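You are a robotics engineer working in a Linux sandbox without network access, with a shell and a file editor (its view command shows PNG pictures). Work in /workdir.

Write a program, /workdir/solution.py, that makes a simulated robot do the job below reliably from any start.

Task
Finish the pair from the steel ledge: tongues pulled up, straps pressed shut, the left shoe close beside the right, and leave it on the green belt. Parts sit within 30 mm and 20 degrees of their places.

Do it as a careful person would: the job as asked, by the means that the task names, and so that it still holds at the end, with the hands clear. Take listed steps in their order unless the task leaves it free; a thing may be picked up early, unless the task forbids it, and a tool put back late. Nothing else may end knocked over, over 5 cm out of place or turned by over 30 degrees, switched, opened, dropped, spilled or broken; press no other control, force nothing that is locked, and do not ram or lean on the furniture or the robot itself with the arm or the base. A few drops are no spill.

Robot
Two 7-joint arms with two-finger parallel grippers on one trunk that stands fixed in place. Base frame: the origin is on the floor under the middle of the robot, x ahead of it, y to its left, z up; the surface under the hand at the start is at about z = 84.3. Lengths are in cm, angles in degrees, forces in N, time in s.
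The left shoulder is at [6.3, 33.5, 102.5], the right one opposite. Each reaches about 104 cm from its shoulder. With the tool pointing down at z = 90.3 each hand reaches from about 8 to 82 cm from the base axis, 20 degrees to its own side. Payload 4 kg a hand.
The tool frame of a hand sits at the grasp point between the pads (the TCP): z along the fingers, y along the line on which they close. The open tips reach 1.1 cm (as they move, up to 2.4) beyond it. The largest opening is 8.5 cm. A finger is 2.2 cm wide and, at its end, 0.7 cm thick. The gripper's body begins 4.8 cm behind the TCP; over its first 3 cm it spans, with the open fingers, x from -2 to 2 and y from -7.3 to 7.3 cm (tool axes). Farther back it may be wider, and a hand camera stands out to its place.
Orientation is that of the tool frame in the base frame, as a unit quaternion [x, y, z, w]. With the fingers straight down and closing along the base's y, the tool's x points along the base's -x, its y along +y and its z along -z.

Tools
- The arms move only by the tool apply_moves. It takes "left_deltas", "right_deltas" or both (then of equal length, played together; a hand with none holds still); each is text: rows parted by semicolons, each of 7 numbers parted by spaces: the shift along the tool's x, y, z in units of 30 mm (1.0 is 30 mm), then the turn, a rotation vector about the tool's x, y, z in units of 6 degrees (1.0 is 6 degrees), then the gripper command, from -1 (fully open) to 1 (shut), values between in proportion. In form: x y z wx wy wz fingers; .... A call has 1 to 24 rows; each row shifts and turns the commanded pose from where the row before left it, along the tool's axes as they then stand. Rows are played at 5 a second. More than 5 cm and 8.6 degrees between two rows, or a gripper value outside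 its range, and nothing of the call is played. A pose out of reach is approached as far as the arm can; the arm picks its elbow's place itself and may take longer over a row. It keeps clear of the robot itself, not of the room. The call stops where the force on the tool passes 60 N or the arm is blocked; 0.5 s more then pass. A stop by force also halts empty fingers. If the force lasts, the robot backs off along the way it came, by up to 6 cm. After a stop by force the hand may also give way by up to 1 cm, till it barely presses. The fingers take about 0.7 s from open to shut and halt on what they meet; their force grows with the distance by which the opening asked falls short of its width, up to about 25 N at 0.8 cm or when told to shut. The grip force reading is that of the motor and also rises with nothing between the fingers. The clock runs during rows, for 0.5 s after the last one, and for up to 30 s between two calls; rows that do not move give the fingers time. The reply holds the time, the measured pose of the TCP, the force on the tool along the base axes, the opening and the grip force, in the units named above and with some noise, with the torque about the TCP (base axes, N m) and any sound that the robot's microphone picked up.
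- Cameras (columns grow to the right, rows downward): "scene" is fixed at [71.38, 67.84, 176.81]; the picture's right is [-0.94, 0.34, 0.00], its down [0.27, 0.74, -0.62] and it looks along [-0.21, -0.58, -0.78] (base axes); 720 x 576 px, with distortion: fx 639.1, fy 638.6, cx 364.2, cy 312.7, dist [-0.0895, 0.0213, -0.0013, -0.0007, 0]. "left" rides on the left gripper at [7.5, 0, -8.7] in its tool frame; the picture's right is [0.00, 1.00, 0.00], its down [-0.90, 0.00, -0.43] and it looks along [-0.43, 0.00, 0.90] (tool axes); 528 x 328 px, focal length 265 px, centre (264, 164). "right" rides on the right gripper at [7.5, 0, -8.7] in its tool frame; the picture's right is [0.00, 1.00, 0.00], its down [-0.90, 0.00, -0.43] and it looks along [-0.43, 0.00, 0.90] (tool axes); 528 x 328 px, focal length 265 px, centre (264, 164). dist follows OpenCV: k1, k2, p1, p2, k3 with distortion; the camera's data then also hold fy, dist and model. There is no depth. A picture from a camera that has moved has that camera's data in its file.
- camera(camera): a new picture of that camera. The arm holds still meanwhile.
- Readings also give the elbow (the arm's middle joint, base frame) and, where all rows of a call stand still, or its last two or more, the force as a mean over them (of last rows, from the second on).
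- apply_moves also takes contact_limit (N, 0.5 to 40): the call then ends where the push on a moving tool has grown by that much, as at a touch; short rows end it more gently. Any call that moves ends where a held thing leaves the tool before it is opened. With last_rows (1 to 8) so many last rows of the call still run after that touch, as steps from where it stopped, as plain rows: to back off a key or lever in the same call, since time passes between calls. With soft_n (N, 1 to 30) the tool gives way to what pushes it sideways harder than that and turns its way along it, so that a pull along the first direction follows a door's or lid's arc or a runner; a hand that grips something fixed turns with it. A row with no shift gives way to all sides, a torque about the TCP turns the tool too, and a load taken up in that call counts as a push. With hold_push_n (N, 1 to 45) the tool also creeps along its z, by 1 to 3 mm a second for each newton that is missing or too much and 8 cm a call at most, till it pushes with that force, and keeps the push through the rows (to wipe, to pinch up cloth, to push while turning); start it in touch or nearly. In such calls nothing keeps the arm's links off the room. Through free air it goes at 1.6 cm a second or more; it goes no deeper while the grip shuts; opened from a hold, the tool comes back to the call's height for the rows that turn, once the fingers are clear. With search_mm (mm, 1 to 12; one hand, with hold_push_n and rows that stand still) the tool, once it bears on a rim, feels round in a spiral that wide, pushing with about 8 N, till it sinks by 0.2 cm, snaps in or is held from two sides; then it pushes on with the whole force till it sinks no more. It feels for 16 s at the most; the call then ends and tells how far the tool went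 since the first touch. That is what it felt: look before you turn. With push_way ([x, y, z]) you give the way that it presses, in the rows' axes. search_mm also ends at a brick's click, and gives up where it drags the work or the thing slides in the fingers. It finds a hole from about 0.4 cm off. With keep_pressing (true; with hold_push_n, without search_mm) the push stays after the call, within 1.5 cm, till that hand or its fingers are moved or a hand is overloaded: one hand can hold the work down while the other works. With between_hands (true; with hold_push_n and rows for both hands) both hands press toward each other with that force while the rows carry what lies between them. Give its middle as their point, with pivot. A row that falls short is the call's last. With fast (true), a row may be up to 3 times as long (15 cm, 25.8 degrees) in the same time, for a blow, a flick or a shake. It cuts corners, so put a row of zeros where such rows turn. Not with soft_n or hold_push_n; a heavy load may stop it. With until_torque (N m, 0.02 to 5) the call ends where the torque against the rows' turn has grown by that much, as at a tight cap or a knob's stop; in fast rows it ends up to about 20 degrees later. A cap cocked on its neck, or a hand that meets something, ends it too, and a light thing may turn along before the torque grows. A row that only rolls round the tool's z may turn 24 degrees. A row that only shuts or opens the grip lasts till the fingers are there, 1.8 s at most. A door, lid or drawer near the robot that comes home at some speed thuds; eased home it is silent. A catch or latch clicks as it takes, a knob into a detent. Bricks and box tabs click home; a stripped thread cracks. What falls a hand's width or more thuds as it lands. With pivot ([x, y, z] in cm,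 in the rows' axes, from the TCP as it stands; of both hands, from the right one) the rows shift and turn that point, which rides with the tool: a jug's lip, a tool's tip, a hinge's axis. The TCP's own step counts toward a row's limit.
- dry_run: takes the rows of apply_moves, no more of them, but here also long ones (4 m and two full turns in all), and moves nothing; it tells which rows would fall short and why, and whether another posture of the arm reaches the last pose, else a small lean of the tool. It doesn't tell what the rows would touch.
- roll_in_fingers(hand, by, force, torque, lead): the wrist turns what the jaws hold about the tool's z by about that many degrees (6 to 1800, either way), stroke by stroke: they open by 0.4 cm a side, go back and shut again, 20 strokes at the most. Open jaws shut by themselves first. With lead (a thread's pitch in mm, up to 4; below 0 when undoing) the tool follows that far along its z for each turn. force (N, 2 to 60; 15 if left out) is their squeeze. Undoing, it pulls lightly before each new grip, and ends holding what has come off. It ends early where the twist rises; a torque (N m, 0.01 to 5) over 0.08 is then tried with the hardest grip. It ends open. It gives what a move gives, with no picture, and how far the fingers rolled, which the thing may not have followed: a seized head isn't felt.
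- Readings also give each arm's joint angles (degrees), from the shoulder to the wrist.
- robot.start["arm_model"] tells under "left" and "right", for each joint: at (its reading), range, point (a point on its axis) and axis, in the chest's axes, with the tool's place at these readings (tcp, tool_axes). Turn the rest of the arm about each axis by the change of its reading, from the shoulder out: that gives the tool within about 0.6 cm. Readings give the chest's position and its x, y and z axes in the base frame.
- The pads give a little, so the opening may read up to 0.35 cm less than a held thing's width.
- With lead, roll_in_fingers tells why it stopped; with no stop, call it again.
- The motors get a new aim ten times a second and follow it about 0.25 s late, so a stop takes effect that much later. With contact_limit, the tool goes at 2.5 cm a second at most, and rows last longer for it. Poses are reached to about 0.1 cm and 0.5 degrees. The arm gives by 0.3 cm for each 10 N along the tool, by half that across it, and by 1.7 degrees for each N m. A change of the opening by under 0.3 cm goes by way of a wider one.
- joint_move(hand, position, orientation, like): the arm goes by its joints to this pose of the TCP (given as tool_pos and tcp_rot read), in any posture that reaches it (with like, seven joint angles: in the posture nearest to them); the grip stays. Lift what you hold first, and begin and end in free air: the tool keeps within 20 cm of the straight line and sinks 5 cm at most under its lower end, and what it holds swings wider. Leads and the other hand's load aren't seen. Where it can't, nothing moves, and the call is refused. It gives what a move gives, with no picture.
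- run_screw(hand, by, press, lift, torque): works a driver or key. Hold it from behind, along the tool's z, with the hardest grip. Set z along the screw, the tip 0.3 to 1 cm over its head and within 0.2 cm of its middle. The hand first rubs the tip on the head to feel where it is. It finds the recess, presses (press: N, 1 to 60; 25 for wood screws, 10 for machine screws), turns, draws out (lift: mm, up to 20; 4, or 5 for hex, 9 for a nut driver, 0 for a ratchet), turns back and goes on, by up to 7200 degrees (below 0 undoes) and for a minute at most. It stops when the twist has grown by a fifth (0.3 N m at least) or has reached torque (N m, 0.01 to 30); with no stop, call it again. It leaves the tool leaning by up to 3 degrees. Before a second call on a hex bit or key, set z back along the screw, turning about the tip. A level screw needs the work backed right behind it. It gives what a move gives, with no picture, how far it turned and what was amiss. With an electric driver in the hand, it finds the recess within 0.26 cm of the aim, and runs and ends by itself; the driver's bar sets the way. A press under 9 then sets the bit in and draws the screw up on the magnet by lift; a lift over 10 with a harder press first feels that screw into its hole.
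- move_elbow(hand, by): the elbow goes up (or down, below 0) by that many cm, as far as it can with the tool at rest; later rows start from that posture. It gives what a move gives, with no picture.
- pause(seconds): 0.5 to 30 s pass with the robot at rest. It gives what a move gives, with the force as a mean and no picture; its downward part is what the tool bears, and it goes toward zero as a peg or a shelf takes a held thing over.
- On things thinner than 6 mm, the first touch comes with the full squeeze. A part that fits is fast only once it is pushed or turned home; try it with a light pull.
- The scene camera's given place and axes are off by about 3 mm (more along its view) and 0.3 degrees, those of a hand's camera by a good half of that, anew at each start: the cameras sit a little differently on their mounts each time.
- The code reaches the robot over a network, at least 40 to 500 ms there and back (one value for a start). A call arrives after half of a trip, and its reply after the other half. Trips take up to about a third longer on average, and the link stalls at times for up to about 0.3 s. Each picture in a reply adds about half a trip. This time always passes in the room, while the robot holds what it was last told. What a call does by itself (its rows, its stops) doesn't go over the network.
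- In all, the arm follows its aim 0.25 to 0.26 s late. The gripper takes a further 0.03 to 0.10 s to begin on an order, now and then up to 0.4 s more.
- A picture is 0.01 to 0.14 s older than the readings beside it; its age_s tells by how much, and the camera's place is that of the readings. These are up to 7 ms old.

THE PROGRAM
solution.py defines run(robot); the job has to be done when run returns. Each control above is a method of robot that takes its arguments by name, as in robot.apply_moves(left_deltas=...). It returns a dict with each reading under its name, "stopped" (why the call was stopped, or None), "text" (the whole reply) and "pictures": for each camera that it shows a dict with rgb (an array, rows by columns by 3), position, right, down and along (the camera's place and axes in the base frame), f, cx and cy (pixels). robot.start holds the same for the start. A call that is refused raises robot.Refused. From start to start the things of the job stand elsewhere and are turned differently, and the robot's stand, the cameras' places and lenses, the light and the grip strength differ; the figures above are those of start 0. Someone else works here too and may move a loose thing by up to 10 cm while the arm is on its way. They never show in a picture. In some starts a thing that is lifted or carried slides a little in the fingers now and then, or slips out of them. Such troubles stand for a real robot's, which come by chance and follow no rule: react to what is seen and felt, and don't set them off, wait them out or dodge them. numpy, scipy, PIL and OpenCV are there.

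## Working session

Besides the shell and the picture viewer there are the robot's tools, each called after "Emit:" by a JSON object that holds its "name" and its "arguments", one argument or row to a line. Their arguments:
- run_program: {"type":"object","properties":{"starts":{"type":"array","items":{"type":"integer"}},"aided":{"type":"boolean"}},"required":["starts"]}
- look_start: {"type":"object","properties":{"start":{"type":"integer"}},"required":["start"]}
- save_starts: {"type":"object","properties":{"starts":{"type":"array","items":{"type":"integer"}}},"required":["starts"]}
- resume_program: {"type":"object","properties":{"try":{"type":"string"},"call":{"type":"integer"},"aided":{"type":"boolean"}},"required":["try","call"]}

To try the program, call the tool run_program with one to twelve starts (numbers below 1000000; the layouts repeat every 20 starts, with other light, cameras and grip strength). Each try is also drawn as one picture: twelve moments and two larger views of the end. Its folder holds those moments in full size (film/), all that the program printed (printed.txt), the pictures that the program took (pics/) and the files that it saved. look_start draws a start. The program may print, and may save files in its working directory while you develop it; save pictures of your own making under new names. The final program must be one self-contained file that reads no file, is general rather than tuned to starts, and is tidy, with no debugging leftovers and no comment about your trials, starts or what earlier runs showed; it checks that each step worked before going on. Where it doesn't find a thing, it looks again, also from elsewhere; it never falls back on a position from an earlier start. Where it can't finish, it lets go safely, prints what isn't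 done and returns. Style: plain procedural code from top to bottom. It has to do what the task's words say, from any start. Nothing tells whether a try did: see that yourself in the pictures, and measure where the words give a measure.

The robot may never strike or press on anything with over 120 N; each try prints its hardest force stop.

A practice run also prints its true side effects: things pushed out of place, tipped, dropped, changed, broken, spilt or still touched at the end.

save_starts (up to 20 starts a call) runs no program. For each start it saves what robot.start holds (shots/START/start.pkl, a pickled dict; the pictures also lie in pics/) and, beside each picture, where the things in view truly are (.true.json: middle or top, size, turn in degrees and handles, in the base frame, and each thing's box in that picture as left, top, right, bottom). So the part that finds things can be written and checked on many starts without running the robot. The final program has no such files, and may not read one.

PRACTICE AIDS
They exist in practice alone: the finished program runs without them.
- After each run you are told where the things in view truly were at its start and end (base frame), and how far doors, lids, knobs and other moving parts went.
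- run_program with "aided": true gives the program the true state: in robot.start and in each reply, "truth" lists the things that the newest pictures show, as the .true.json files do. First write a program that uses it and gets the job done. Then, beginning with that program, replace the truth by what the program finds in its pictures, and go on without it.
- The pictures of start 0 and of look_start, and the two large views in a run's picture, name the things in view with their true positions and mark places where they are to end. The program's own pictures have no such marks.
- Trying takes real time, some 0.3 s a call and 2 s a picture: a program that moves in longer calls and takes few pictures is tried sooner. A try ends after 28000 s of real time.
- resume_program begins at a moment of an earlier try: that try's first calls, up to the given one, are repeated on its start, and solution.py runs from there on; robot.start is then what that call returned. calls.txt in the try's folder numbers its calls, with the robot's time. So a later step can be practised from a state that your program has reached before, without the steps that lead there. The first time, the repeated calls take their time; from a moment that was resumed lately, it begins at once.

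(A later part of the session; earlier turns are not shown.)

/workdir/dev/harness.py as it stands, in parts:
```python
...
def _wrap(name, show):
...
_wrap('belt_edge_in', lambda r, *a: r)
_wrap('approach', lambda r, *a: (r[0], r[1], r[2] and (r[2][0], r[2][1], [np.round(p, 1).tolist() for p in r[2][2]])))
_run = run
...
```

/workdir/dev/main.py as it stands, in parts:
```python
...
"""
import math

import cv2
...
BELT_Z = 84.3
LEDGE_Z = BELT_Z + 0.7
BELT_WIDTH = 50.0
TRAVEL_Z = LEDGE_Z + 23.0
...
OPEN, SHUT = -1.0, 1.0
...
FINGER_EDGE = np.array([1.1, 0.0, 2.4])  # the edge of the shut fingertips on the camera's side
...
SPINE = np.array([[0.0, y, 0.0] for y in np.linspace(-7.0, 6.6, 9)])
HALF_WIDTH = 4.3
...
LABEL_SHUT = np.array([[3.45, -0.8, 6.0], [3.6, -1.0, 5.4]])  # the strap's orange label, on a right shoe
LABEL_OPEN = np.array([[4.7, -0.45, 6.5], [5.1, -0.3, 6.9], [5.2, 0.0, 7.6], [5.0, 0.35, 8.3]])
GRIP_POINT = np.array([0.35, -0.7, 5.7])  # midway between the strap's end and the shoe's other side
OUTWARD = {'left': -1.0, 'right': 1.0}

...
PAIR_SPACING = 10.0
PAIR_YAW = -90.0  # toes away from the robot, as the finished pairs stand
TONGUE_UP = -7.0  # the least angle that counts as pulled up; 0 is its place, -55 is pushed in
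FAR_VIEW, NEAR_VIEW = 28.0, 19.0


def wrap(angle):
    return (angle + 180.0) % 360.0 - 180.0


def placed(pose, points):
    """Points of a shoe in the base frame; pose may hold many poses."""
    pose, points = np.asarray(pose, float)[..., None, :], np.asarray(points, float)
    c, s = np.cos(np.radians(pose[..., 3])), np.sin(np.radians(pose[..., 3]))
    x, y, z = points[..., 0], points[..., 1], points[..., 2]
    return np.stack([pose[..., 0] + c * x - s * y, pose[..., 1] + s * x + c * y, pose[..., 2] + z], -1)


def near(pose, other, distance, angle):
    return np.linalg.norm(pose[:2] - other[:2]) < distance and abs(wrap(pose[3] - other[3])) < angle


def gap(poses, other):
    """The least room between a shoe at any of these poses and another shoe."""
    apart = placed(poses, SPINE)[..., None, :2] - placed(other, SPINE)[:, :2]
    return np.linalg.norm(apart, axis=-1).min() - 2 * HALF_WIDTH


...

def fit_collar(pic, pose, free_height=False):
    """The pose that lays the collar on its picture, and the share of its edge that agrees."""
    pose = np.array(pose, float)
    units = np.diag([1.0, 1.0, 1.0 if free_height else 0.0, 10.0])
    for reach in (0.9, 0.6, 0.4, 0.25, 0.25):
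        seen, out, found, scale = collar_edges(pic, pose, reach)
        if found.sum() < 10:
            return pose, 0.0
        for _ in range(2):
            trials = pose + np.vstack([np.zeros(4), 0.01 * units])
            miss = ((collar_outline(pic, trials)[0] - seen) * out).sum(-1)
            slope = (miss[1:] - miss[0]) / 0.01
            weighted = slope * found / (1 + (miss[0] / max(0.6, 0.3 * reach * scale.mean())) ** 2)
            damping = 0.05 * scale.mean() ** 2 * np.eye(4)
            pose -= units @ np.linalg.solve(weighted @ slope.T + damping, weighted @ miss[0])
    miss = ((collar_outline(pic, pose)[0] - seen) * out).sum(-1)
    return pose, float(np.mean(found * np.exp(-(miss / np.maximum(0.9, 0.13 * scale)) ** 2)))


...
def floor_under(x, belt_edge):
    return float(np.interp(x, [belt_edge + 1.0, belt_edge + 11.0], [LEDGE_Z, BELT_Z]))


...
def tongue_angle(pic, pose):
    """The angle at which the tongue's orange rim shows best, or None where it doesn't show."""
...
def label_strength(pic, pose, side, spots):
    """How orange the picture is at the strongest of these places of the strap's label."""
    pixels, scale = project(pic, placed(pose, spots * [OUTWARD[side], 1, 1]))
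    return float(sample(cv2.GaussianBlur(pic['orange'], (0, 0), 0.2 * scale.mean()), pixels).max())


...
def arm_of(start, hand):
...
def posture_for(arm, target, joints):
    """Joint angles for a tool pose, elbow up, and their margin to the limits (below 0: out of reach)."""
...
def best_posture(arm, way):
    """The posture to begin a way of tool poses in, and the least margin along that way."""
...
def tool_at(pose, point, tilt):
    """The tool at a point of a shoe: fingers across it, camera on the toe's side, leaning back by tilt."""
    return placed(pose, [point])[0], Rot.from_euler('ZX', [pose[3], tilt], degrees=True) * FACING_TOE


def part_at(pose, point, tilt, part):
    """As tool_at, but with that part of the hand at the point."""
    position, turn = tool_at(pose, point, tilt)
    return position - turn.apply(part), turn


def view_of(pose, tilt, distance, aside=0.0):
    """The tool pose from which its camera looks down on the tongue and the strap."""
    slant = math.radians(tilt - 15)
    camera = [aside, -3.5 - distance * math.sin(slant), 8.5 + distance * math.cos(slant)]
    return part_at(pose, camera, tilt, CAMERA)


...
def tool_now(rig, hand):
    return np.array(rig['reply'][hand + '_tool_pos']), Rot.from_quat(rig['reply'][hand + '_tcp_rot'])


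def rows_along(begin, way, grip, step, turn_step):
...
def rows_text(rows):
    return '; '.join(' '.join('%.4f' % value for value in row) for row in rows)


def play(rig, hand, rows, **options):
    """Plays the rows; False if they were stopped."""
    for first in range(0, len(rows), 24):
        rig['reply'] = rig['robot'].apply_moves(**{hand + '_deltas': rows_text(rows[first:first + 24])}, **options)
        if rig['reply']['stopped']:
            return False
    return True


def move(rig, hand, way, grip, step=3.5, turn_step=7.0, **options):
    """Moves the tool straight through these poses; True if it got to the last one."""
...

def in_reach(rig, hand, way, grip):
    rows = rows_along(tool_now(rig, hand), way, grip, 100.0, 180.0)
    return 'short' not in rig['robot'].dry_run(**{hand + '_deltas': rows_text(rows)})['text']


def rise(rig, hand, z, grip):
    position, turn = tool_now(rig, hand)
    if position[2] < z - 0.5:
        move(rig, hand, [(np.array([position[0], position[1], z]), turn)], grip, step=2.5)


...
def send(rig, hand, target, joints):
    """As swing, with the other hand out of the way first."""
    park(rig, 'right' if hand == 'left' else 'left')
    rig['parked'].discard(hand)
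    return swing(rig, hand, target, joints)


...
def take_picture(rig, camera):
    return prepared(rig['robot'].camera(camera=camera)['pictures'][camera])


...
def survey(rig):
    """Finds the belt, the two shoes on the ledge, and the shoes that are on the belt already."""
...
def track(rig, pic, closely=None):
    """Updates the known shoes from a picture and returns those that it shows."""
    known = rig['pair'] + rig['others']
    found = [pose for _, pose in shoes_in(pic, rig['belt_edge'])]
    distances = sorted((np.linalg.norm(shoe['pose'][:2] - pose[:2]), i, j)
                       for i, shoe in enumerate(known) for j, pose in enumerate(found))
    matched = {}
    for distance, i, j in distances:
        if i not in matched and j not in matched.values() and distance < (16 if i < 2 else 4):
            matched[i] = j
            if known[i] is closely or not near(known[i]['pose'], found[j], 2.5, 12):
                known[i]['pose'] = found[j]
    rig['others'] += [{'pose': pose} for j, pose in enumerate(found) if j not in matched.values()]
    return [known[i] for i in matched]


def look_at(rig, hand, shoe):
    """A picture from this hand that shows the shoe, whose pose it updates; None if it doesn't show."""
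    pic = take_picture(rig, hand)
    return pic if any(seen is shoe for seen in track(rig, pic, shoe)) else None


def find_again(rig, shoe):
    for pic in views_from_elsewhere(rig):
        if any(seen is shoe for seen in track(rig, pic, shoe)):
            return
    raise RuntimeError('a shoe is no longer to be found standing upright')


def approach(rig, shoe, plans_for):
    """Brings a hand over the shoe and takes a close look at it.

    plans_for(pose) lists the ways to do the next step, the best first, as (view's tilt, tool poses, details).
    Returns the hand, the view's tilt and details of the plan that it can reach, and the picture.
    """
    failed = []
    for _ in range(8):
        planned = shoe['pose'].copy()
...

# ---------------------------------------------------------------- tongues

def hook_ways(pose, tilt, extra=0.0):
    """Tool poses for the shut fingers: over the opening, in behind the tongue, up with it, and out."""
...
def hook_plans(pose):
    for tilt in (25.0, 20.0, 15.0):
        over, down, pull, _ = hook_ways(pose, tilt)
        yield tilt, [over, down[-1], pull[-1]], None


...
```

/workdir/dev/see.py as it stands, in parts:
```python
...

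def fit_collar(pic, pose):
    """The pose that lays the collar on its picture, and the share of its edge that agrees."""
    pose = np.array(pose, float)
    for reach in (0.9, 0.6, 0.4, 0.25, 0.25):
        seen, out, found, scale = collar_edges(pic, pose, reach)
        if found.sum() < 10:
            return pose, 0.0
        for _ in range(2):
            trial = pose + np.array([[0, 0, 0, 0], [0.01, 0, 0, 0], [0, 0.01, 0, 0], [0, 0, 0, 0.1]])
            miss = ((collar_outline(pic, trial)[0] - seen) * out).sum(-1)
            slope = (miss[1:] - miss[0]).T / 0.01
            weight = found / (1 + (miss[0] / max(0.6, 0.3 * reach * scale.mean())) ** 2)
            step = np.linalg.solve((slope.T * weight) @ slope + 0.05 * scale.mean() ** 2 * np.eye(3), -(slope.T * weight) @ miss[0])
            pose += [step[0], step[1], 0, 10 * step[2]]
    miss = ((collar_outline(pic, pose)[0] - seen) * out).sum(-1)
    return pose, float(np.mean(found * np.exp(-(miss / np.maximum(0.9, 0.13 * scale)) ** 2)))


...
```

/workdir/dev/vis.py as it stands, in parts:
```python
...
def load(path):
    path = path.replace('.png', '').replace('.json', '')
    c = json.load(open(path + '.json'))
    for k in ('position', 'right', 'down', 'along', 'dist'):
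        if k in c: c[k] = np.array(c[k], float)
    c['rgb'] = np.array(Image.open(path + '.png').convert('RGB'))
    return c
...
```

```bash
cd /workdir && cp dev/main.py dev/main_v1.py && python3 - <<'EOF'
import re
s=open('dev/main.py').read()
a=s.index("def approach(rig, shoe, plans_for):")
b=s.index("# ---------------------------------------------------------------- tongues")
new='''def first_look(arm, pose, plan):
    """The tool's pose and posture for the first look of a plan, and the arm's least margin in all of it."""
    joints, margin = best_posture(arm, [view_of(pose, plan['view'], NEAR_VIEW)] + plan['way'])
    best = (None, None, -1.0)
    for lean in (0.0, 15.0, 30.0):
        if best[2] < min(margin, 12):
            target = view_of(pose, plan['view'] - lean, FAR_VIEW)
            posture, room = posture_for(arm, target, joints)
            if min(margin, room) > best[2]:
                best = (target, posture, min(margin, room))
    return best


def choose(rig, pose, plans, failed):
    """The hand and the plan that suit the arms best, or None."""
    own = 'left' if pose[1] > 5 else 'right'
    choices = []
    for rank, plan in enumerate(plans):
        for hand, arm in rig['arms'].items():
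            if (hand, rank) not in failed:
                target, joints, margin = first_look(arm, pose, plan)
                if margin > 1:
                    merit = min(margin, 15) + 2 * (hand == own) + 3 * (hand not in rig['parked']) - plan['cost']
                    choices.append(dict(plan, hand=hand, rank=rank, target=target, joints=joints, merit=merit))
        if any(choice['merit'] >= 12 - plan['cost'] for choice in choices):
            break
    return max(choices, key=lambda choice: choice['merit'], default=None)


def approach(rig, shoe, plans_for):
    """Brings a hand over the shoe and takes a close look at it; returns the chosen plan and the picture.

    plans_for(pose) yields the ways to do the next step, the best first. Each holds the tool's tilt for the
    close look (view), the tool's poses after it (way) and how much worse it is than the best (cost).
    """
    failed = []
    for _ in range(10):
        planned = shoe['pose'].copy()
        plan = choose(rig, planned, plans_for(planned), failed)
        if plan is None:
            raise RuntimeError('a shoe stands where neither hand can work on it')
        hand = plan['hand']
        if not send(rig, hand, plan['target'], plan['joints']):
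            failed.append((hand, plan['rank']))
            continue
        if look_at(rig, hand, shoe) is None:
            find_again(rig, shoe)
            continue
        if not near(shoe['pose'], planned, 3, 10):
            failed = []
            continue
        seen = shoe['pose'].copy()
        if not (move(rig, hand, [view_of(seen, plan['view'], NEAR_VIEW)], OPEN) and in_reach(rig, hand, plan['way'])):
            failed.append((hand, plan['rank']))
            continue
        pic = look_at(rig, hand, shoe)
        if pic is not None and near(shoe['pose'], seen, 1.5, 5):
            return plan, pic
    raise RuntimeError('no hand got a steady look at a shoe')


'''
s=s[:a]+new+s[b:]
s=s.replace('''def in_reach(rig, hand, way, grip):
    rows = rows_along(tool_now(rig, hand), way, grip, 100.0, 180.0)
    return 'short' not in''','''def in_reach(rig, hand, way):
    rows = rows_along(tool_now(rig, hand), way, OPEN, 100.0, 180.0)
    return not rows or 'short' not in''')
s=s.replace('''    for tilt in (25.0, 20.0, 15.0):
        over, down, pull, _ = hook_ways(pose, tilt)
        yield tilt, [over, down[-1], pull[-1]], None
''','''    for tilt, cost in ((25.0, 0), (20.0, 3), (16.0, 8)):
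        over, down, pull, _ = hook_ways(pose, tilt)
        yield {'view': tilt, 'way': [over, down[-1], pull[-1]], 'cost': cost}
''')
open('dev/main.py','w').write(s)
EOF
cat > dev/feas.py <<'EOF'
import sys, pickle, json, numpy as np
exec(open('dev/main.py').read())
def truth(s):
    th={t['name']:t for c in ('scene','left','right') for t in json.load(open(f'shots/{s}/pics/000_{c}.true.json'))['things']}
    return {k:np.array([*th[k+' shoe of junior size']['centre'][:2],85.0,th[k+' shoe of junior size']['yaw']]) for k in ('left','right')}, th['green belt']['top']
def rig_of(s):
    st=pickle.load(open(f'shots/{s}/start.pkl','rb'))
    return {'arms':{h:arm_of(st,h) for h in ('left','right')},'parked':{'left','right'}}
def one(s):
    rig=rig_of(s); T,belt=truth(s); out=[]
    for k,p in T.items():
        c=choose(rig,p,hook_plans(p),[])
        out.append('%2d %-5s %-26s %s'%(s,k,p[[0,1,3]].tolist(),c and (c['hand'],c['view'],round(c['merit']))))
    return '\n'.join(out)
def grid(a):
    x,y=a; rig=rig_of(0); r=''
    for yaw in range(-180,180,20):
        p=np.array([x,y,85,yaw],float); c=choose(rig,p,hook_plans(p),[])
        r+='#' if c is None else {25:'.',20:'o',16:'x'}[c['view']]
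    return r
if __name__=='__main__':
    from multiprocessing import Pool
    for r in Pool(2).map(one,range(20)): print(r)
    xs=(22,28,36,44,50,56); ys=(-25,-12,0,12,24,34,44)
    R=Pool(2).map(grid,[(x,y) for x in xs for y in ys])
    for i,x in enumerate(xs): print(x,'  '.join(R[i*len(ys):(i+1)*len(ys)]))
EOF
time python3 dev/feas.py; python3 -c "
import pickle
for s in (0,1,2,5,7): 
    st=pickle.load(open(f'shots/{s}/start.pkl','rb')); print(st['chest position'], st['chest axes'], st['left_tool_pos'], st['right_tool_pos'])"
```

```text
 0 left  [37.0, 26.0, 38.0]         ('left', 25.0, 17)
 0 right [33.7, -6.6, 156.0]        ('left', 25.0, 15)
 1 left  [42.0, 33.0, 145.0]        ('left', 25.0, 17)
 1 right [48.4, 9.6, 57.0]          ('right', 20.0, 2)
 2 left  [44.6, 24.6, -108.0]       ('left', 20.0, 10)
 2 right [41.0, -10.8, 49.0]        ('right', 25.0, 15)
 3 left  [48.7, 21.0, -97.0]        ('left', 25.0, 16)
 3 right [53.7, -2.5, -71.0]        ('right', 25.0, 17)
 4 left  [36.6, 10.3, 147.0]        ('left', 25.0, 17)
 4 right [30.1, -14.8, -59.0]       ('left', 16.0, 1)
 5 left  [37.4, 20.9, -117.0]       ('left', 20.0, 3)
 5 right [29.6, 2.5, -78.0]         ('right', 20.0, 14)
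 6 left  [33.0, 28.8, -21.0]        ('left', 25.0, 17)
 6 right [43.2, -1.7, 129.0]        ('left', 25.0, 15)
 7 left  [38.4, 26.6, 151.0]        ('left', 25.0, 17)
 7 right [30.7, -0.2, 134.0]        ('left', 25.0, 15)
 8 left  [27.1, 19.9, 165.0]        ('left', 25.0, 16)
 8 right [32.7, -1.1, -101.0]       ('right', 25.0, 17)
 9 left  [44.8, 22.8, 89.0]         ('left', 20.0, 10)
 9 right [36.3, 3.4, 155.0]         ('left', 25.0, 15)
10 left  [45.0, 20.1, -58.0]        ('left', 25.0, 17)
10 right [45.0, -10.8, -126.0]      ('right', 25.0, 17)
11 left  [40.2, 19.8, -117.0]       ('left', 20.0, 6)
11 right [40.0, -13.4, 116.0]       ('left', 25.0, 12)
12 left  [40.3, 35.3, -13.0]        ('left', 25.0, 17)
12 right [44.0, 6.8, -61.0]         ('left', 25.0, 17)
13 left  [51.8, 29.5, -109.0]       ('left', 25.0, 17)
13 right [43.9, 3.4, -13.0]         ('right', 25.0, 17)
14 left  [27.1, 33.7, -31.0]        ('right', 25.0, 15)
14 right [25.9, 8.3, -1.0]          ('left', 25.0, 17)
15 left  [37.5, 22.4, 90.0]         ('left', 25.0, 16)
15 right [27.0, -1.2, 40.0]         ('right', 25.0, 17)
16 left  [53.0, 30.1, 11.0]         ('left', 25.0, 17)
16 right [50.1, -2.8, -140.0]       ('right', 25.0, 17)
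17 left  [40.7, 22.7, 37.0]         ('left', 25.0, 17)
17 right [43.6, -5.4, 115.0]        ('left', 20.0, 12)
18 left  [38.4, 22.8, -130.0]       ('left', 20.0, 5)
18 right [43.3, -10.1, -138.0]      ('right', 25.0, 17)
19 left  [45.6, 18.7, -172.0]       ('left', 25.0, 17)
19 right [38.9, -7.5, -84.0]        ('right', 25.0, 17)
22 ....#####.........  ...xx.x##o........  ....##............  ox#x.xx...........  .####.............  ..#####...........  ....####..........
28 .....###..........  ......xxx.........  ....oo............  .xxx..............  ..###.............  ...####...........  ....x###..........
36 .....xoo..........  ......o...........  ..................  ...o..............  ..oox.............  ...oxx............  ....ooo...........
44 .....oo......oxo..  .............oxo..  .............xx...  ............oxo...  ...o........oxo...  ....oo.......oo...  .....oo......oxo..
50 ............oxxxo.  ............oxx#x.  ............o##o..  ...........x#xxo..  ...........oxxxo..  ............xxxx..  ............oxxxx.
56 ...........ox###xo  ............x####.  ............####..  ...........####x..  ..........ox###xo.  ...........xx##xx.  ...........ox###xo
[-0.02, 0.0, 102.48] [[1.0, -0.0002, 0.0], [0.0002, 1.0, 0.0], [0.0, 0.0, 1.0]] [35.63, 12.09, 117.72] [48.39, -24.73, 107.48]
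[0.01, 0.0, 102.49] [[1.0, -0.0002, 0.0], [0.0002, 1.0, 0.0], [0.0, 0.0, 1.0]] [43.07, 33.12, 112.21] [45.34, -7.77, 111.59]
[0.0, -0.03, 102.48] [[1.0, -0.0002, 0.0], [0.0002, 1.0, 0.0], [0.0, 0.0, 1.0]] [44.42, 11.87, 112.13] [41.7, -19.38, 116.35]
[-0.02, 0.02, 102.48] [[1.0, 0.0, 0.0], [0.0, 1.0, 0.0], [0.0, 0.0, 1.0]] [35.8, 11.53, 116.88] [34.79, -14.28, 118.27]
[-0.02, 0.0, 102.48] [[1.0, -0.0002, 0.0], [0.0002, 1.0, 0.0], [0.0, 0.0, 1.0]] [38.58, 25.01, 113.49] [36.9, -7.24, 115.69]
real	1m40.813s
user	3m0.533s
sys	0m0.760s
```

```bash
cd /workdir && python3 - <<'EOF'
s=open('dev/main.py').read()
a=s.index("def approach(rig, shoe, plans_for):")
new='''def approach(rig, shoe, plans_for):
    """Brings a hand over the shoe for a close look; returns the chosen plan and the picture, or None twice.

    plans_for(pose) yields the ways to do the next step, the best first. Each holds the tool's tilt for the
    close look (view), the tool's poses after it (way) and how much worse it is than the best (cost).
    """
    failed = []
    for _ in range(10):
        planned = shoe['pose'].copy()
        plan = choose(rig, planned, plans_for(planned), failed)
        if plan is None:
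            break
        hand = plan['hand']
        if not send(rig, hand, plan['target'], plan['joints']):
            failed.append((hand, plan['rank']))
            continue
        if look_at(rig, hand, shoe) is None:
            find_again(rig, shoe)
            continue
        if not near(shoe['pose'], planned, 3, 10):
            failed = []
            continue
        seen = shoe['pose'].copy()
        if not (move(rig, hand, [view_of(seen, plan['view'], NEAR_VIEW)], OPEN) and in_reach(rig, hand, plan['way'])):
            failed.append((hand, plan['rank']))
            continue
        pic = look_at(rig, hand, shoe)
        if pic is not None and near(shoe['pose'], seen, 1.5, 5):
            return plan, pic
    return None, None


def look_again(rig, plan, shoe, aside=0.0):
    """A close picture of the shoe after a step, or None."""
    move(rig, plan['hand'], [view_of(shoe['pose'], plan['view'], NEAR_VIEW, aside)], OPEN)
    return look_at(rig, plan['hand'], shoe)


def obstacles_for(rig, shoe):
    return [other['pose'] for other in rig['pair'] + rig['others'] if other is not shoe]


# ---------------------------------------------------------------- gripping and carrying

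def holds(rig, hand):
    """Whether the fingers stand as far apart as a shoe is wide."""
    return 5.6 < rig['reply'][hand + '_grip_width'] < 7.9


def squeeze(rig, hand):
    play(rig, hand, [[0, 0, 0, 0, 0, 0, grip] for grip in (-0.85, -0.7, -0.55, SHUT, SHUT, SHUT)])
    return holds(rig, hand)


def let_go(rig, hand):
    """Opens the fingers and takes them straight up, clear of the shoes."""
    play(rig, hand, [[0, 0, 0, 0, 0, 0, OPEN]] * 3)
    rise(rig, hand, LEDGE_Z + 15, OPEN)


def routes(rig, shoe, goal):
    """Routes of shoe poses to the goal, as (lift, poses): low ones round the other shoes first, then high ones."""
    begin = shoe['pose']
    obstacles = obstacles_for(rig, shoe)
    room = [min(1.5, gap(begin, other) - 0.1, gap(goal, other) - 0.1) for other in obstacles]
    short = wrap(goal[3] - begin[3])
    turns = [short] + ([short - math.copysign(360, short)] if abs(short) > 120 else [])
    vias = [(begin[:2] + goal[:2]) / 2]
    vias += [np.array([x, y]) for x in np.arange(begin[0] - 4, goal[0] + 6, 4.0) for y in np.arange(-28.0, 42.0, 4.0)]
    vias.sort(key=lambda via: np.linalg.norm(via - begin[:2]) + np.linalg.norm(via - goal[:2]))
    low, high = [], []
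    for turn in turns:
        end = np.array([*goal[:3], begin[3] + turn])
        high.append((HIGH_LIFT, [begin, (begin + end) / 2, end]))
        for via, shares in itertools.product(vias, ((0.5,), (0,), (1,), (0, 1))):
            route = [begin, *(np.array([*via, goal[2], begin[3] + share * turn]) for share in shares), end]
            poses = np.vstack([np.linspace(a, b, 14) for a, b in zip(route, route[1:])])
            if all(gap(poses, other) > least for other, least in zip(obstacles, room)):
                low.append((LOW_LIFT, route))
                break
    return low + high


def carry_way(route, point, tilt, lift, turn_step):
    """The tool's poses that take a shoe, held at this point, along a route."""
    z = max(route[0][2], route[-1][2]) + lift
    poses = [pose for a, b in zip(route, route[1:])
             for pose in np.linspace(a, b, 2 + int(abs(b[3] - a[3]) / turn_step))[1:]]
    return [tool_at([pose[0], pose[1], z, pose[3]], point, tilt) for pose in poses]


def set_down(rig, hand, shoe, point):
    """Lowers what the hand holds till it stands, and notes where the shoe should now be."""
    position, turn = tool_now(rig, hand)
    toe = turn.apply([1.0, 0.0, 0.0])
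    yaw = math.degrees(math.atan2(-toe[0], toe[1]))
    x, y, _ = placed([*position, yaw], [-point])[0]
    shoe['pose'] = np.array([x, y, floor_under(x, rig['belt_edge']), yaw])
    if holds(rig, hand):
        down = np.array([*position[:2], shoe['pose'][2] + point[2] - 0.3])
        move(rig, hand, [(down, turn)], SHUT, step=0.3, contact_limit=4)


def carry(rig, shoe, goal, point):
    """Picks the shoe up at this point and stands it at the goal, or wherever the carrying has to stop."""
    def plans(pose):
        for lift, route in routes(rig, shoe, goal):
            for view, tilt in ((20.0, 10.0), (10.0, 10.0), (5.0, 0.0)):
                way = [tool_at(pose, point, tilt), *carry_way(route, point, tilt, lift, 45), tool_at(goal, point, tilt)]
                yield {'view': view, 'way': way, 'cost': lift - LOW_LIFT, 'tilt': tilt, 'lift': lift, 'route': route}

    plan, _ = approach(rig, shoe, plans)
    if plan is None:
        raise RuntimeError('neither hand can carry a shoe from where it stands')
    hand, tilt, lift, route = (plan[key] for key in ('hand', 'tilt', 'lift', 'route'))
    pose = shoe['pose']
    route[0] = np.array([*pose[:3], route[0][3] + wrap(pose[3] - route[0][3])])
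    if (move(rig, hand, [tool_at(pose, point + [0, 0, 6.0], tilt)], OPEN) and
            move(rig, hand, [tool_at(pose, point, tilt)], OPEN, step=0.6, contact_limit=7) and squeeze(rig, hand)):
        if move(rig, hand, [tool_at(pose, point + [0, 0, lift], tilt)], SHUT, step=1.0) and holds(rig, hand):
            move(rig, hand, carry_way(route, point, tilt, lift, 15), SHUT, step=2.0, turn_step=6.0)
        set_down(rig, hand, shoe, point)
    let_go(rig, hand)
    if look_again(rig, plan, shoe) is None:
        find_again(rig, shoe)


# ---------------------------------------------------------------- tongues

def hook_ways(pose, tilt, extra=0.0):
    """Tool poses for the shut fingers: over the opening, in behind the tongue, up with it, and out."""
    slope = math.tan(math.radians(tilt))

    def behind_tip(room, z):
        return part_at(pose, [0, -3.5 - room + (6.85 - z) * slope, z], tilt, FINGER_EDGE)

    def lifted(ahead, up):
        return part_at(pose, [0, -3.5 + 1.45 * slope + ahead, 5.4 + up], tilt, FINGER_EDGE)

    down = [behind_tip(0.4, 8.0), behind_tip(0.5, 5.4)]
    pull = [lifted(0.1, 0.05), lifted(0.25, 1.7), lifted(0.45 + extra, 2.8 + extra)]
    out = [lifted(-0.9, 2.8 + extra), lifted(-2.2, 7.0)]
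    return behind_tip(-0.3, 11.0), down, pull, out


def hook_plans(pose):
    for tilt, cost in ((25.0, 0), (20.0, 3)):
        over, down, pull, _ = hook_ways(pose, tilt)
        yield {'view': tilt, 'way': [over, down[-1], pull[-1]], 'cost': cost}


def handy_pose(rig, shoe):
    """A pose on the ledge, close to the shoe's own, at which its tongue is in easy reach."""
    edge = rig['belt_edge']
    x = np.clip(38.0, edge - 12, edge - 8)
    for turn, shift in itertools.product((40, -40, 80, -80), (0, 6, -6)):
        pose = np.array([x, shoe['pose'][1] + shift, LEDGE_Z, wrap(shoe['pose'][3] + turn)])
        if all(gap(pose, other) > 4 for other in obstacles_for(rig, shoe)):
            plan = choose(rig, pose, hook_plans(pose), [])
            if plan is not None and plan['merit'] >= 14:
                return pose
    raise RuntimeError('a tongue is out of reach')


def note_side(shoe, pic):
    """An open strap sticks out to the outer side, which tells a left shoe from a right one."""
    left, right = (label_strength(pic, shoe['pose'], side, LABEL_OPEN) for side in ('left', 'right'))
    if shoe['side'] is None and abs(left - right) > 4:
        shoe['side'] = 'left' if left > right else 'right'


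def tongue_is_up(shoe, pic):
    angle = tongue_angle(pic, shoe['pose'])
    return angle is not None and angle >= TONGUE_UP


def pull_tongue(rig, shoe):
    """The shut fingers reach in behind the tongue's tip and draw it up. An awkward shoe is turned first."""
    for attempt in range(7):
        plan, pic = approach(rig, shoe, hook_plans)
        if plan is None:
            carry(rig, shoe, handy_pose(rig, shoe), HEEL_POINT)
            continue
        note_side(shoe, pic)
        if tongue_is_up(shoe, pic):
            return
        hand = plan['hand']
        over, down, pull, out = hook_ways(shoe['pose'], plan['view'], extra=min(0.2 * attempt, 0.5))
        if (move(rig, hand, [over], SHUT, step=2.0, contact_limit=6) and
                move(rig, hand, down, SHUT, step=0.6, contact_limit=6) and
                move(rig, hand, pull, SHUT, step=0.3, contact_limit=10)):
            move(rig, hand, out, SHUT, step=1.0)
        else:
            position, turn = tool_now(rig, hand)
            move(rig, hand, [(position - turn.apply([0, 0, 7.0]), turn)], SHUT, step=1.5)
        pic = look_again(rig, plan, shoe)
        if pic is not None and tongue_is_up(shoe, pic):
            return
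    raise RuntimeError('a tongue would not come up')


# ---------------------------------------------------------------- straps

def strap_point(shoe, outward=0.0, up=0.0):
    return (STRAP_POINT + [outward, 0, up]) * [OUTWARD[shoe['side']], 1, 1]


def strap_is_shut(rig, plan, shoe):
    """Looks from the strap's side. A strap that has not caught springs out again, and its label with it."""
    pic = look_again(rig, plan, shoe, aside=4.0 * OUTWARD[shoe['side']])
    if pic is None:
        return False
    shut, out = (label_strength(pic, shoe['pose'], shoe['side'], spots) for spots in (LABEL_SHUT, LABEL_OPEN))
    return shut > 4 and out < 0.4 * shut


def press_strap(rig, shoe):
    """One finger folds the strap down the shoe's side, then the two press it on."""
    def fold_way(pose):
        steps = ((0.7, 6.0), (0.7, 2.8), (0.35, 1.8), (0.0, 0.8), (0.0, -0.3), (0.0, 0.0))
        return [tool_at(pose, strap_point(shoe, outward, up), 0.0) for outward, up in steps]

    def plans(pose):
        way = fold_way(pose)
        return [{'view': view, 'way': [way[0], way[-1]], 'cost': 0} for view in (20.0, 10.0, 0.0)]

    for _ in range(4):
        plan, _ = approach(rig, shoe, plans)
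        if plan is None:
            break
        hand, way = plan['hand'], fold_way(shoe['pose'])
        if move(rig, hand, way[:1], OPEN) and move(rig, hand, way[1:], OPEN, step=0.6, contact_limit=7):
            squeeze(rig, hand)
        let_go(rig, hand)
        if strap_is_shut(rig, plan, shoe):
            return
    raise RuntimeError('the %s strap could not be pressed shut' % shoe['side'])


# ---------------------------------------------------------------- the pair on the belt

def beside(right):
    """The left shoe's pose beside a right shoe."""
    return np.array([*placed(right, [[-PAIR_SPACING, 0, 0]])[0], right[3]])


def on_belt(rig, pose, room):
    xs = placed(pose, SPINE)[:, 0] - rig['belt_edge']
    return HALF_WIDTH + room < xs.min() and xs.max() < BELT_WIDTH - HALF_WIDTH - room and abs(pose[1]) < 27


def suits_pair(rig, right):
    """Whether there is room on the belt, within reach, for a right shoe at this pose and a left one beside it."""
    both = np.array([right, beside(right)])
    grips = [tool_at(pose, STRAP_POINT + [0, 0, 3.0], 10.0) for pose in both]
    return (abs(wrap(right[3] - PAIR_YAW)) < 15 and all(on_belt(rig, pose, 3.0) for pose in both) and
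            all(gap(both, other['pose']) > 4 for other in rig['others']) and
            all(any(best_posture(arm, [grip])[1] > 12 for arm in rig['arms'].values()) for grip in grips))


def place_for_pair(rig):
    """The right shoe's place on the belt: near the middle, but within easy reach."""
    edge = rig['belt_edge']
    for y in (-5.0, -12.0, 2.0, -20.0, 10.0):
        for x in (np.clip(66.0, edge + 16.0, edge + 20.5), edge + 15.0):
            pose = np.array([x, y, BELT_Z, PAIR_YAW])
            if suits_pair(rig, pose):
                return pose
    raise RuntimeError('there is no free place on the belt within reach')


def stand_at(rig, shoe, goal_now, good):
    """Carries the shoe to goal_now() until good() holds."""
    for _ in range(7):
        if good():
            return
        track(rig, take_picture(rig, 'scene'))
        carry(rig, shoe, goal_now(), strap_point(shoe))
    if not good():
        raise RuntimeError('the %s shoe could not be stood at its place' % shoe['side'])


def check(rig, shoe):
    """Looks closely at a shoe; returns whether its tongue is up and whether its strap is shut."""
    plan, pic = approach(rig, shoe, lambda pose: [{'view': view, 'way': [], 'cost': 0} for view in (25.0, 20.0)])
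    if plan is None:
        raise RuntimeError('the %s shoe could not be checked' % shoe['side'])
    return tongue_is_up(shoe, pic), strap_is_shut(rig, plan, shoe)


# ---------------------------------------------------------------- the job

def name_shoes(rig):
    """The left and the right shoe."""
    first, second = rig['pair']
    for shoe, other in ((first, second), (second, first)):
        if shoe['side'] is None and other['side'] is not None:
            shoe['side'] = 'left' if other['side'] == 'right' else 'right'
    if {first['side'], second['side']} != {'left', 'right'}:
        raise RuntimeError('the left shoe could not be told from the right')
    return (first, second) if first['side'] == 'left' else (second, first)


def finish_pair(rig, done):
    """Does the job, and keeps in done which of its parts hold."""
    survey(rig)
    for shoe in sorted(rig['pair'], key=lambda shoe: shoe['pose'][1]):
        pull_tongue(rig, shoe)
    done['tongues up'] = True

    left, right = name_shoes(rig)
    press_strap(rig, left)
    press_strap(rig, right)
    done['straps shut'] = True

    def paired():
        return near(left['pose'], beside(right['pose']), 1.2, 7) and on_belt(rig, left['pose'], 2.0)

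    for _ in range(4):
        stand_at(rig, right, lambda: place_for_pair(rig), lambda: suits_pair(rig, right['pose']))
        stand_at(rig, left, lambda: beside(right['pose']), paired)
        ups, shuts = zip(check(rig, left), check(rig, right))
        done.update({'tongues up': all(ups), 'straps shut': all(shuts),
                     'pair side by side on the belt': paired() and on_belt(rig, right['pose'], 2.0)})
        if all(done.values()):
            return
        for shoe, up, shut in zip((left, right), ups, shuts):
            if not up:
                pull_tongue(rig, shoe)
            if not shut:
                press_strap(rig, shoe)
    raise RuntimeError('the pair did not pass its last check')


def run(robot):
    rig = {'robot': robot, 'reply': robot.start, 'parked': set(),
           'arms': {hand: arm_of(robot.start, hand) for hand in ('left', 'right')}}
    done = {'tongues up': False, 'straps shut': False, 'pair side by side on the belt': False}
    try:
        finish_pair(rig, done)
        print('The pair is finished and stands on the belt.')
    except RuntimeError as trouble:
        print('Not done: %s (%s).' % (', '.join(part for part in done if not done[part]), trouble))
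    for hand in ('left', 'right'):
        rise(rig, hand, TRAVEL_Z, OPEN)
'''
s=s[:a]+new
s=s.replace("import math\n","import itertools\nimport math\n")
s=s.replace("GRIP_POINT = np.array([0.35, -0.7, 5.7])  # midway between the strap's end and the shoe's other side\n",
"STRAP_POINT = np.array([0.35, -0.7, 5.7])  # midway between the strap's end and the shoe's other side\nHEEL_POINT = np.array([0.0, -4.8, 5.5])  # a hold that leaves the strap and the tongue alone\n")
s=s.replace("FAR_VIEW, NEAR_VIEW = 28.0, 19.0\n","FAR_VIEW, NEAR_VIEW = 28.0, 19.0\nLOW_LIFT, HIGH_LIFT = 2.0, 12.0\n")
s=s.replace("def fit_collar(pic, pose, free_height=False):","def fit_collar(pic, pose):").replace("np.diag([1.0, 1.0, 1.0 if free_height else 0.0, 10.0])","np.diag([1.0, 1.0, 0.0, 10.0])")
s=s.replace('''    for first in range(0, len(rows), 24):
        rig['reply'] = rig['robot'].apply_moves(**{hand + '_deltas': rows_text(rows[first:first + 24])}, **options)
        if rig['reply']['stopped']:
''','''    for first in range(0, len(rows), 24):
        try:
            rig['reply'] = rig['robot'].apply_moves(**{hand + '_deltas': rows_text(rows[first:first + 24])}, **options)
        except rig['robot'].Refused:
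            return False
        if rig['reply']['stopped']:
''')
s=s.replace('''"""Plays the rows; False if they were stopped."""''','''"""Plays the rows; False if they were refused or stopped."""''')
s=s.replace('''    rows = rows_along(tool_now(rig, hand), way, OPEN, 100.0, 180.0)
    return not rows or 'short' not in rig['robot'].dry_run(**{hand + '_deltas': rows_text(rows)})['text']
''','''    rows = rows_along(tool_now(rig, hand), way, OPEN, 100.0, 180.0)
    try:
        return not rows or 'short' not in rig['robot'].dry_run(**{hand + '_deltas': rows_text(rows)})['text']
    except rig['robot'].Refused:
        return False
''')
s=s.replace('''    distances = sorted((np.linalg.norm(shoe['pose'][:2] - pose[:2]), i, j)
                       for i, shoe in enumerate(known) for j, pose in enumerate(found))
''','''    distances = sorted((np.linalg.norm(shoe['pose'][:2] - pose[:2]) + abs(wrap(shoe['pose'][3] - pose[3])) / 30, i, j)
                       for i, shoe in enumerate(known) for j, pose in enumerate(found))
''').replace("distance < (16 if i < 2 else 4)","distance < (18 if i < 2 else 5)")
open('dev/main.py','w').write(s)
h=open('dev/harness.py').read()
h=h.replace("_wrap('approach', lambda r, *a: (r[0], r[1], r[2] and (r[2][0], r[2][1], [np.round(p, 1).tolist() for p in r[2][2]])))",
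"_wrap('choose', lambda r, *a: r and (r['hand'], r['view'], r['rank'], round(r['merit']), r.get('tilt'), r.get('lift'), [np.round(p, 1).tolist() for p in r.get('route', [])]))")
open('dev/harness.py','w').write(h)
EOF
cat dev/main.py dev/harness.py > solution.py; python3 -m pyflakes dev/main.py; awk 'length>120{print FILENAME": "FNR}' dev/main.py; wc -l dev/main.py
cat > dev/rep.py <<'EOF'
import sys,glob,re
for d in sorted(glob.glob('runs/%s_*'%sys.argv[1]), key=lambda d:int(d.split('start')[1])):
    L=open(d+'/log.txt').read().split('\n')
    print('=====',d,open(d+'/printed.txt').read().strip()[:150])
    seq=[]
    for l in L:
        if l.startswith('>>'): seq.append('\n '+l[3:].split()[0]+' '+l.split('[')[1][:-1].replace("'",'')+':')
        elif l.startswith('    choose'): seq.append('{'+re.sub(r", \[.*","",l[11:]).replace("'",'').replace(', None','').strip('()').replace(', ',' ').replace('.0','')+'}')
        elif l.startswith('    tongue_angle'): seq.append('T'+l.split()[-1].replace('.0',''))
        elif l.startswith('    label'): seq.append(l.split()[1][0].upper()+l.split()[2][0]+str(round(float(l.split()[3]))))
        elif 'REFUSED' in l: seq.append('!!'+l[:90])
        elif '!!' in l and 'changed by as much' in l: seq.append('c'+l.split()[0])
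        elif '!!' in l: seq.append('!!'+l.split()[0]+l.split('!!')[1][:110])
        elif l.startswith('    shoes_in'):
            sc=re.findall(r'\((\d\.\d+),',l); seq.append('s'+('/'.join(x[2:].ljust(2,'0') for x in sc) or '-'))
        elif l.startswith('<< pull') : seq.append('=>'+' '.join(re.findall(r'T(-?[\d.]+)',l)))
        elif l.startswith('<< press') : seq.append('=>'+' '.join(re.findall(r'S(\[.*?\])',l)))
        elif l.startswith('cpu'): seq.append(l[:9])
    print(' '.join(seq))
EOF
```

```text
876 dev/main.py
python3.13: No module named pyflakes
```

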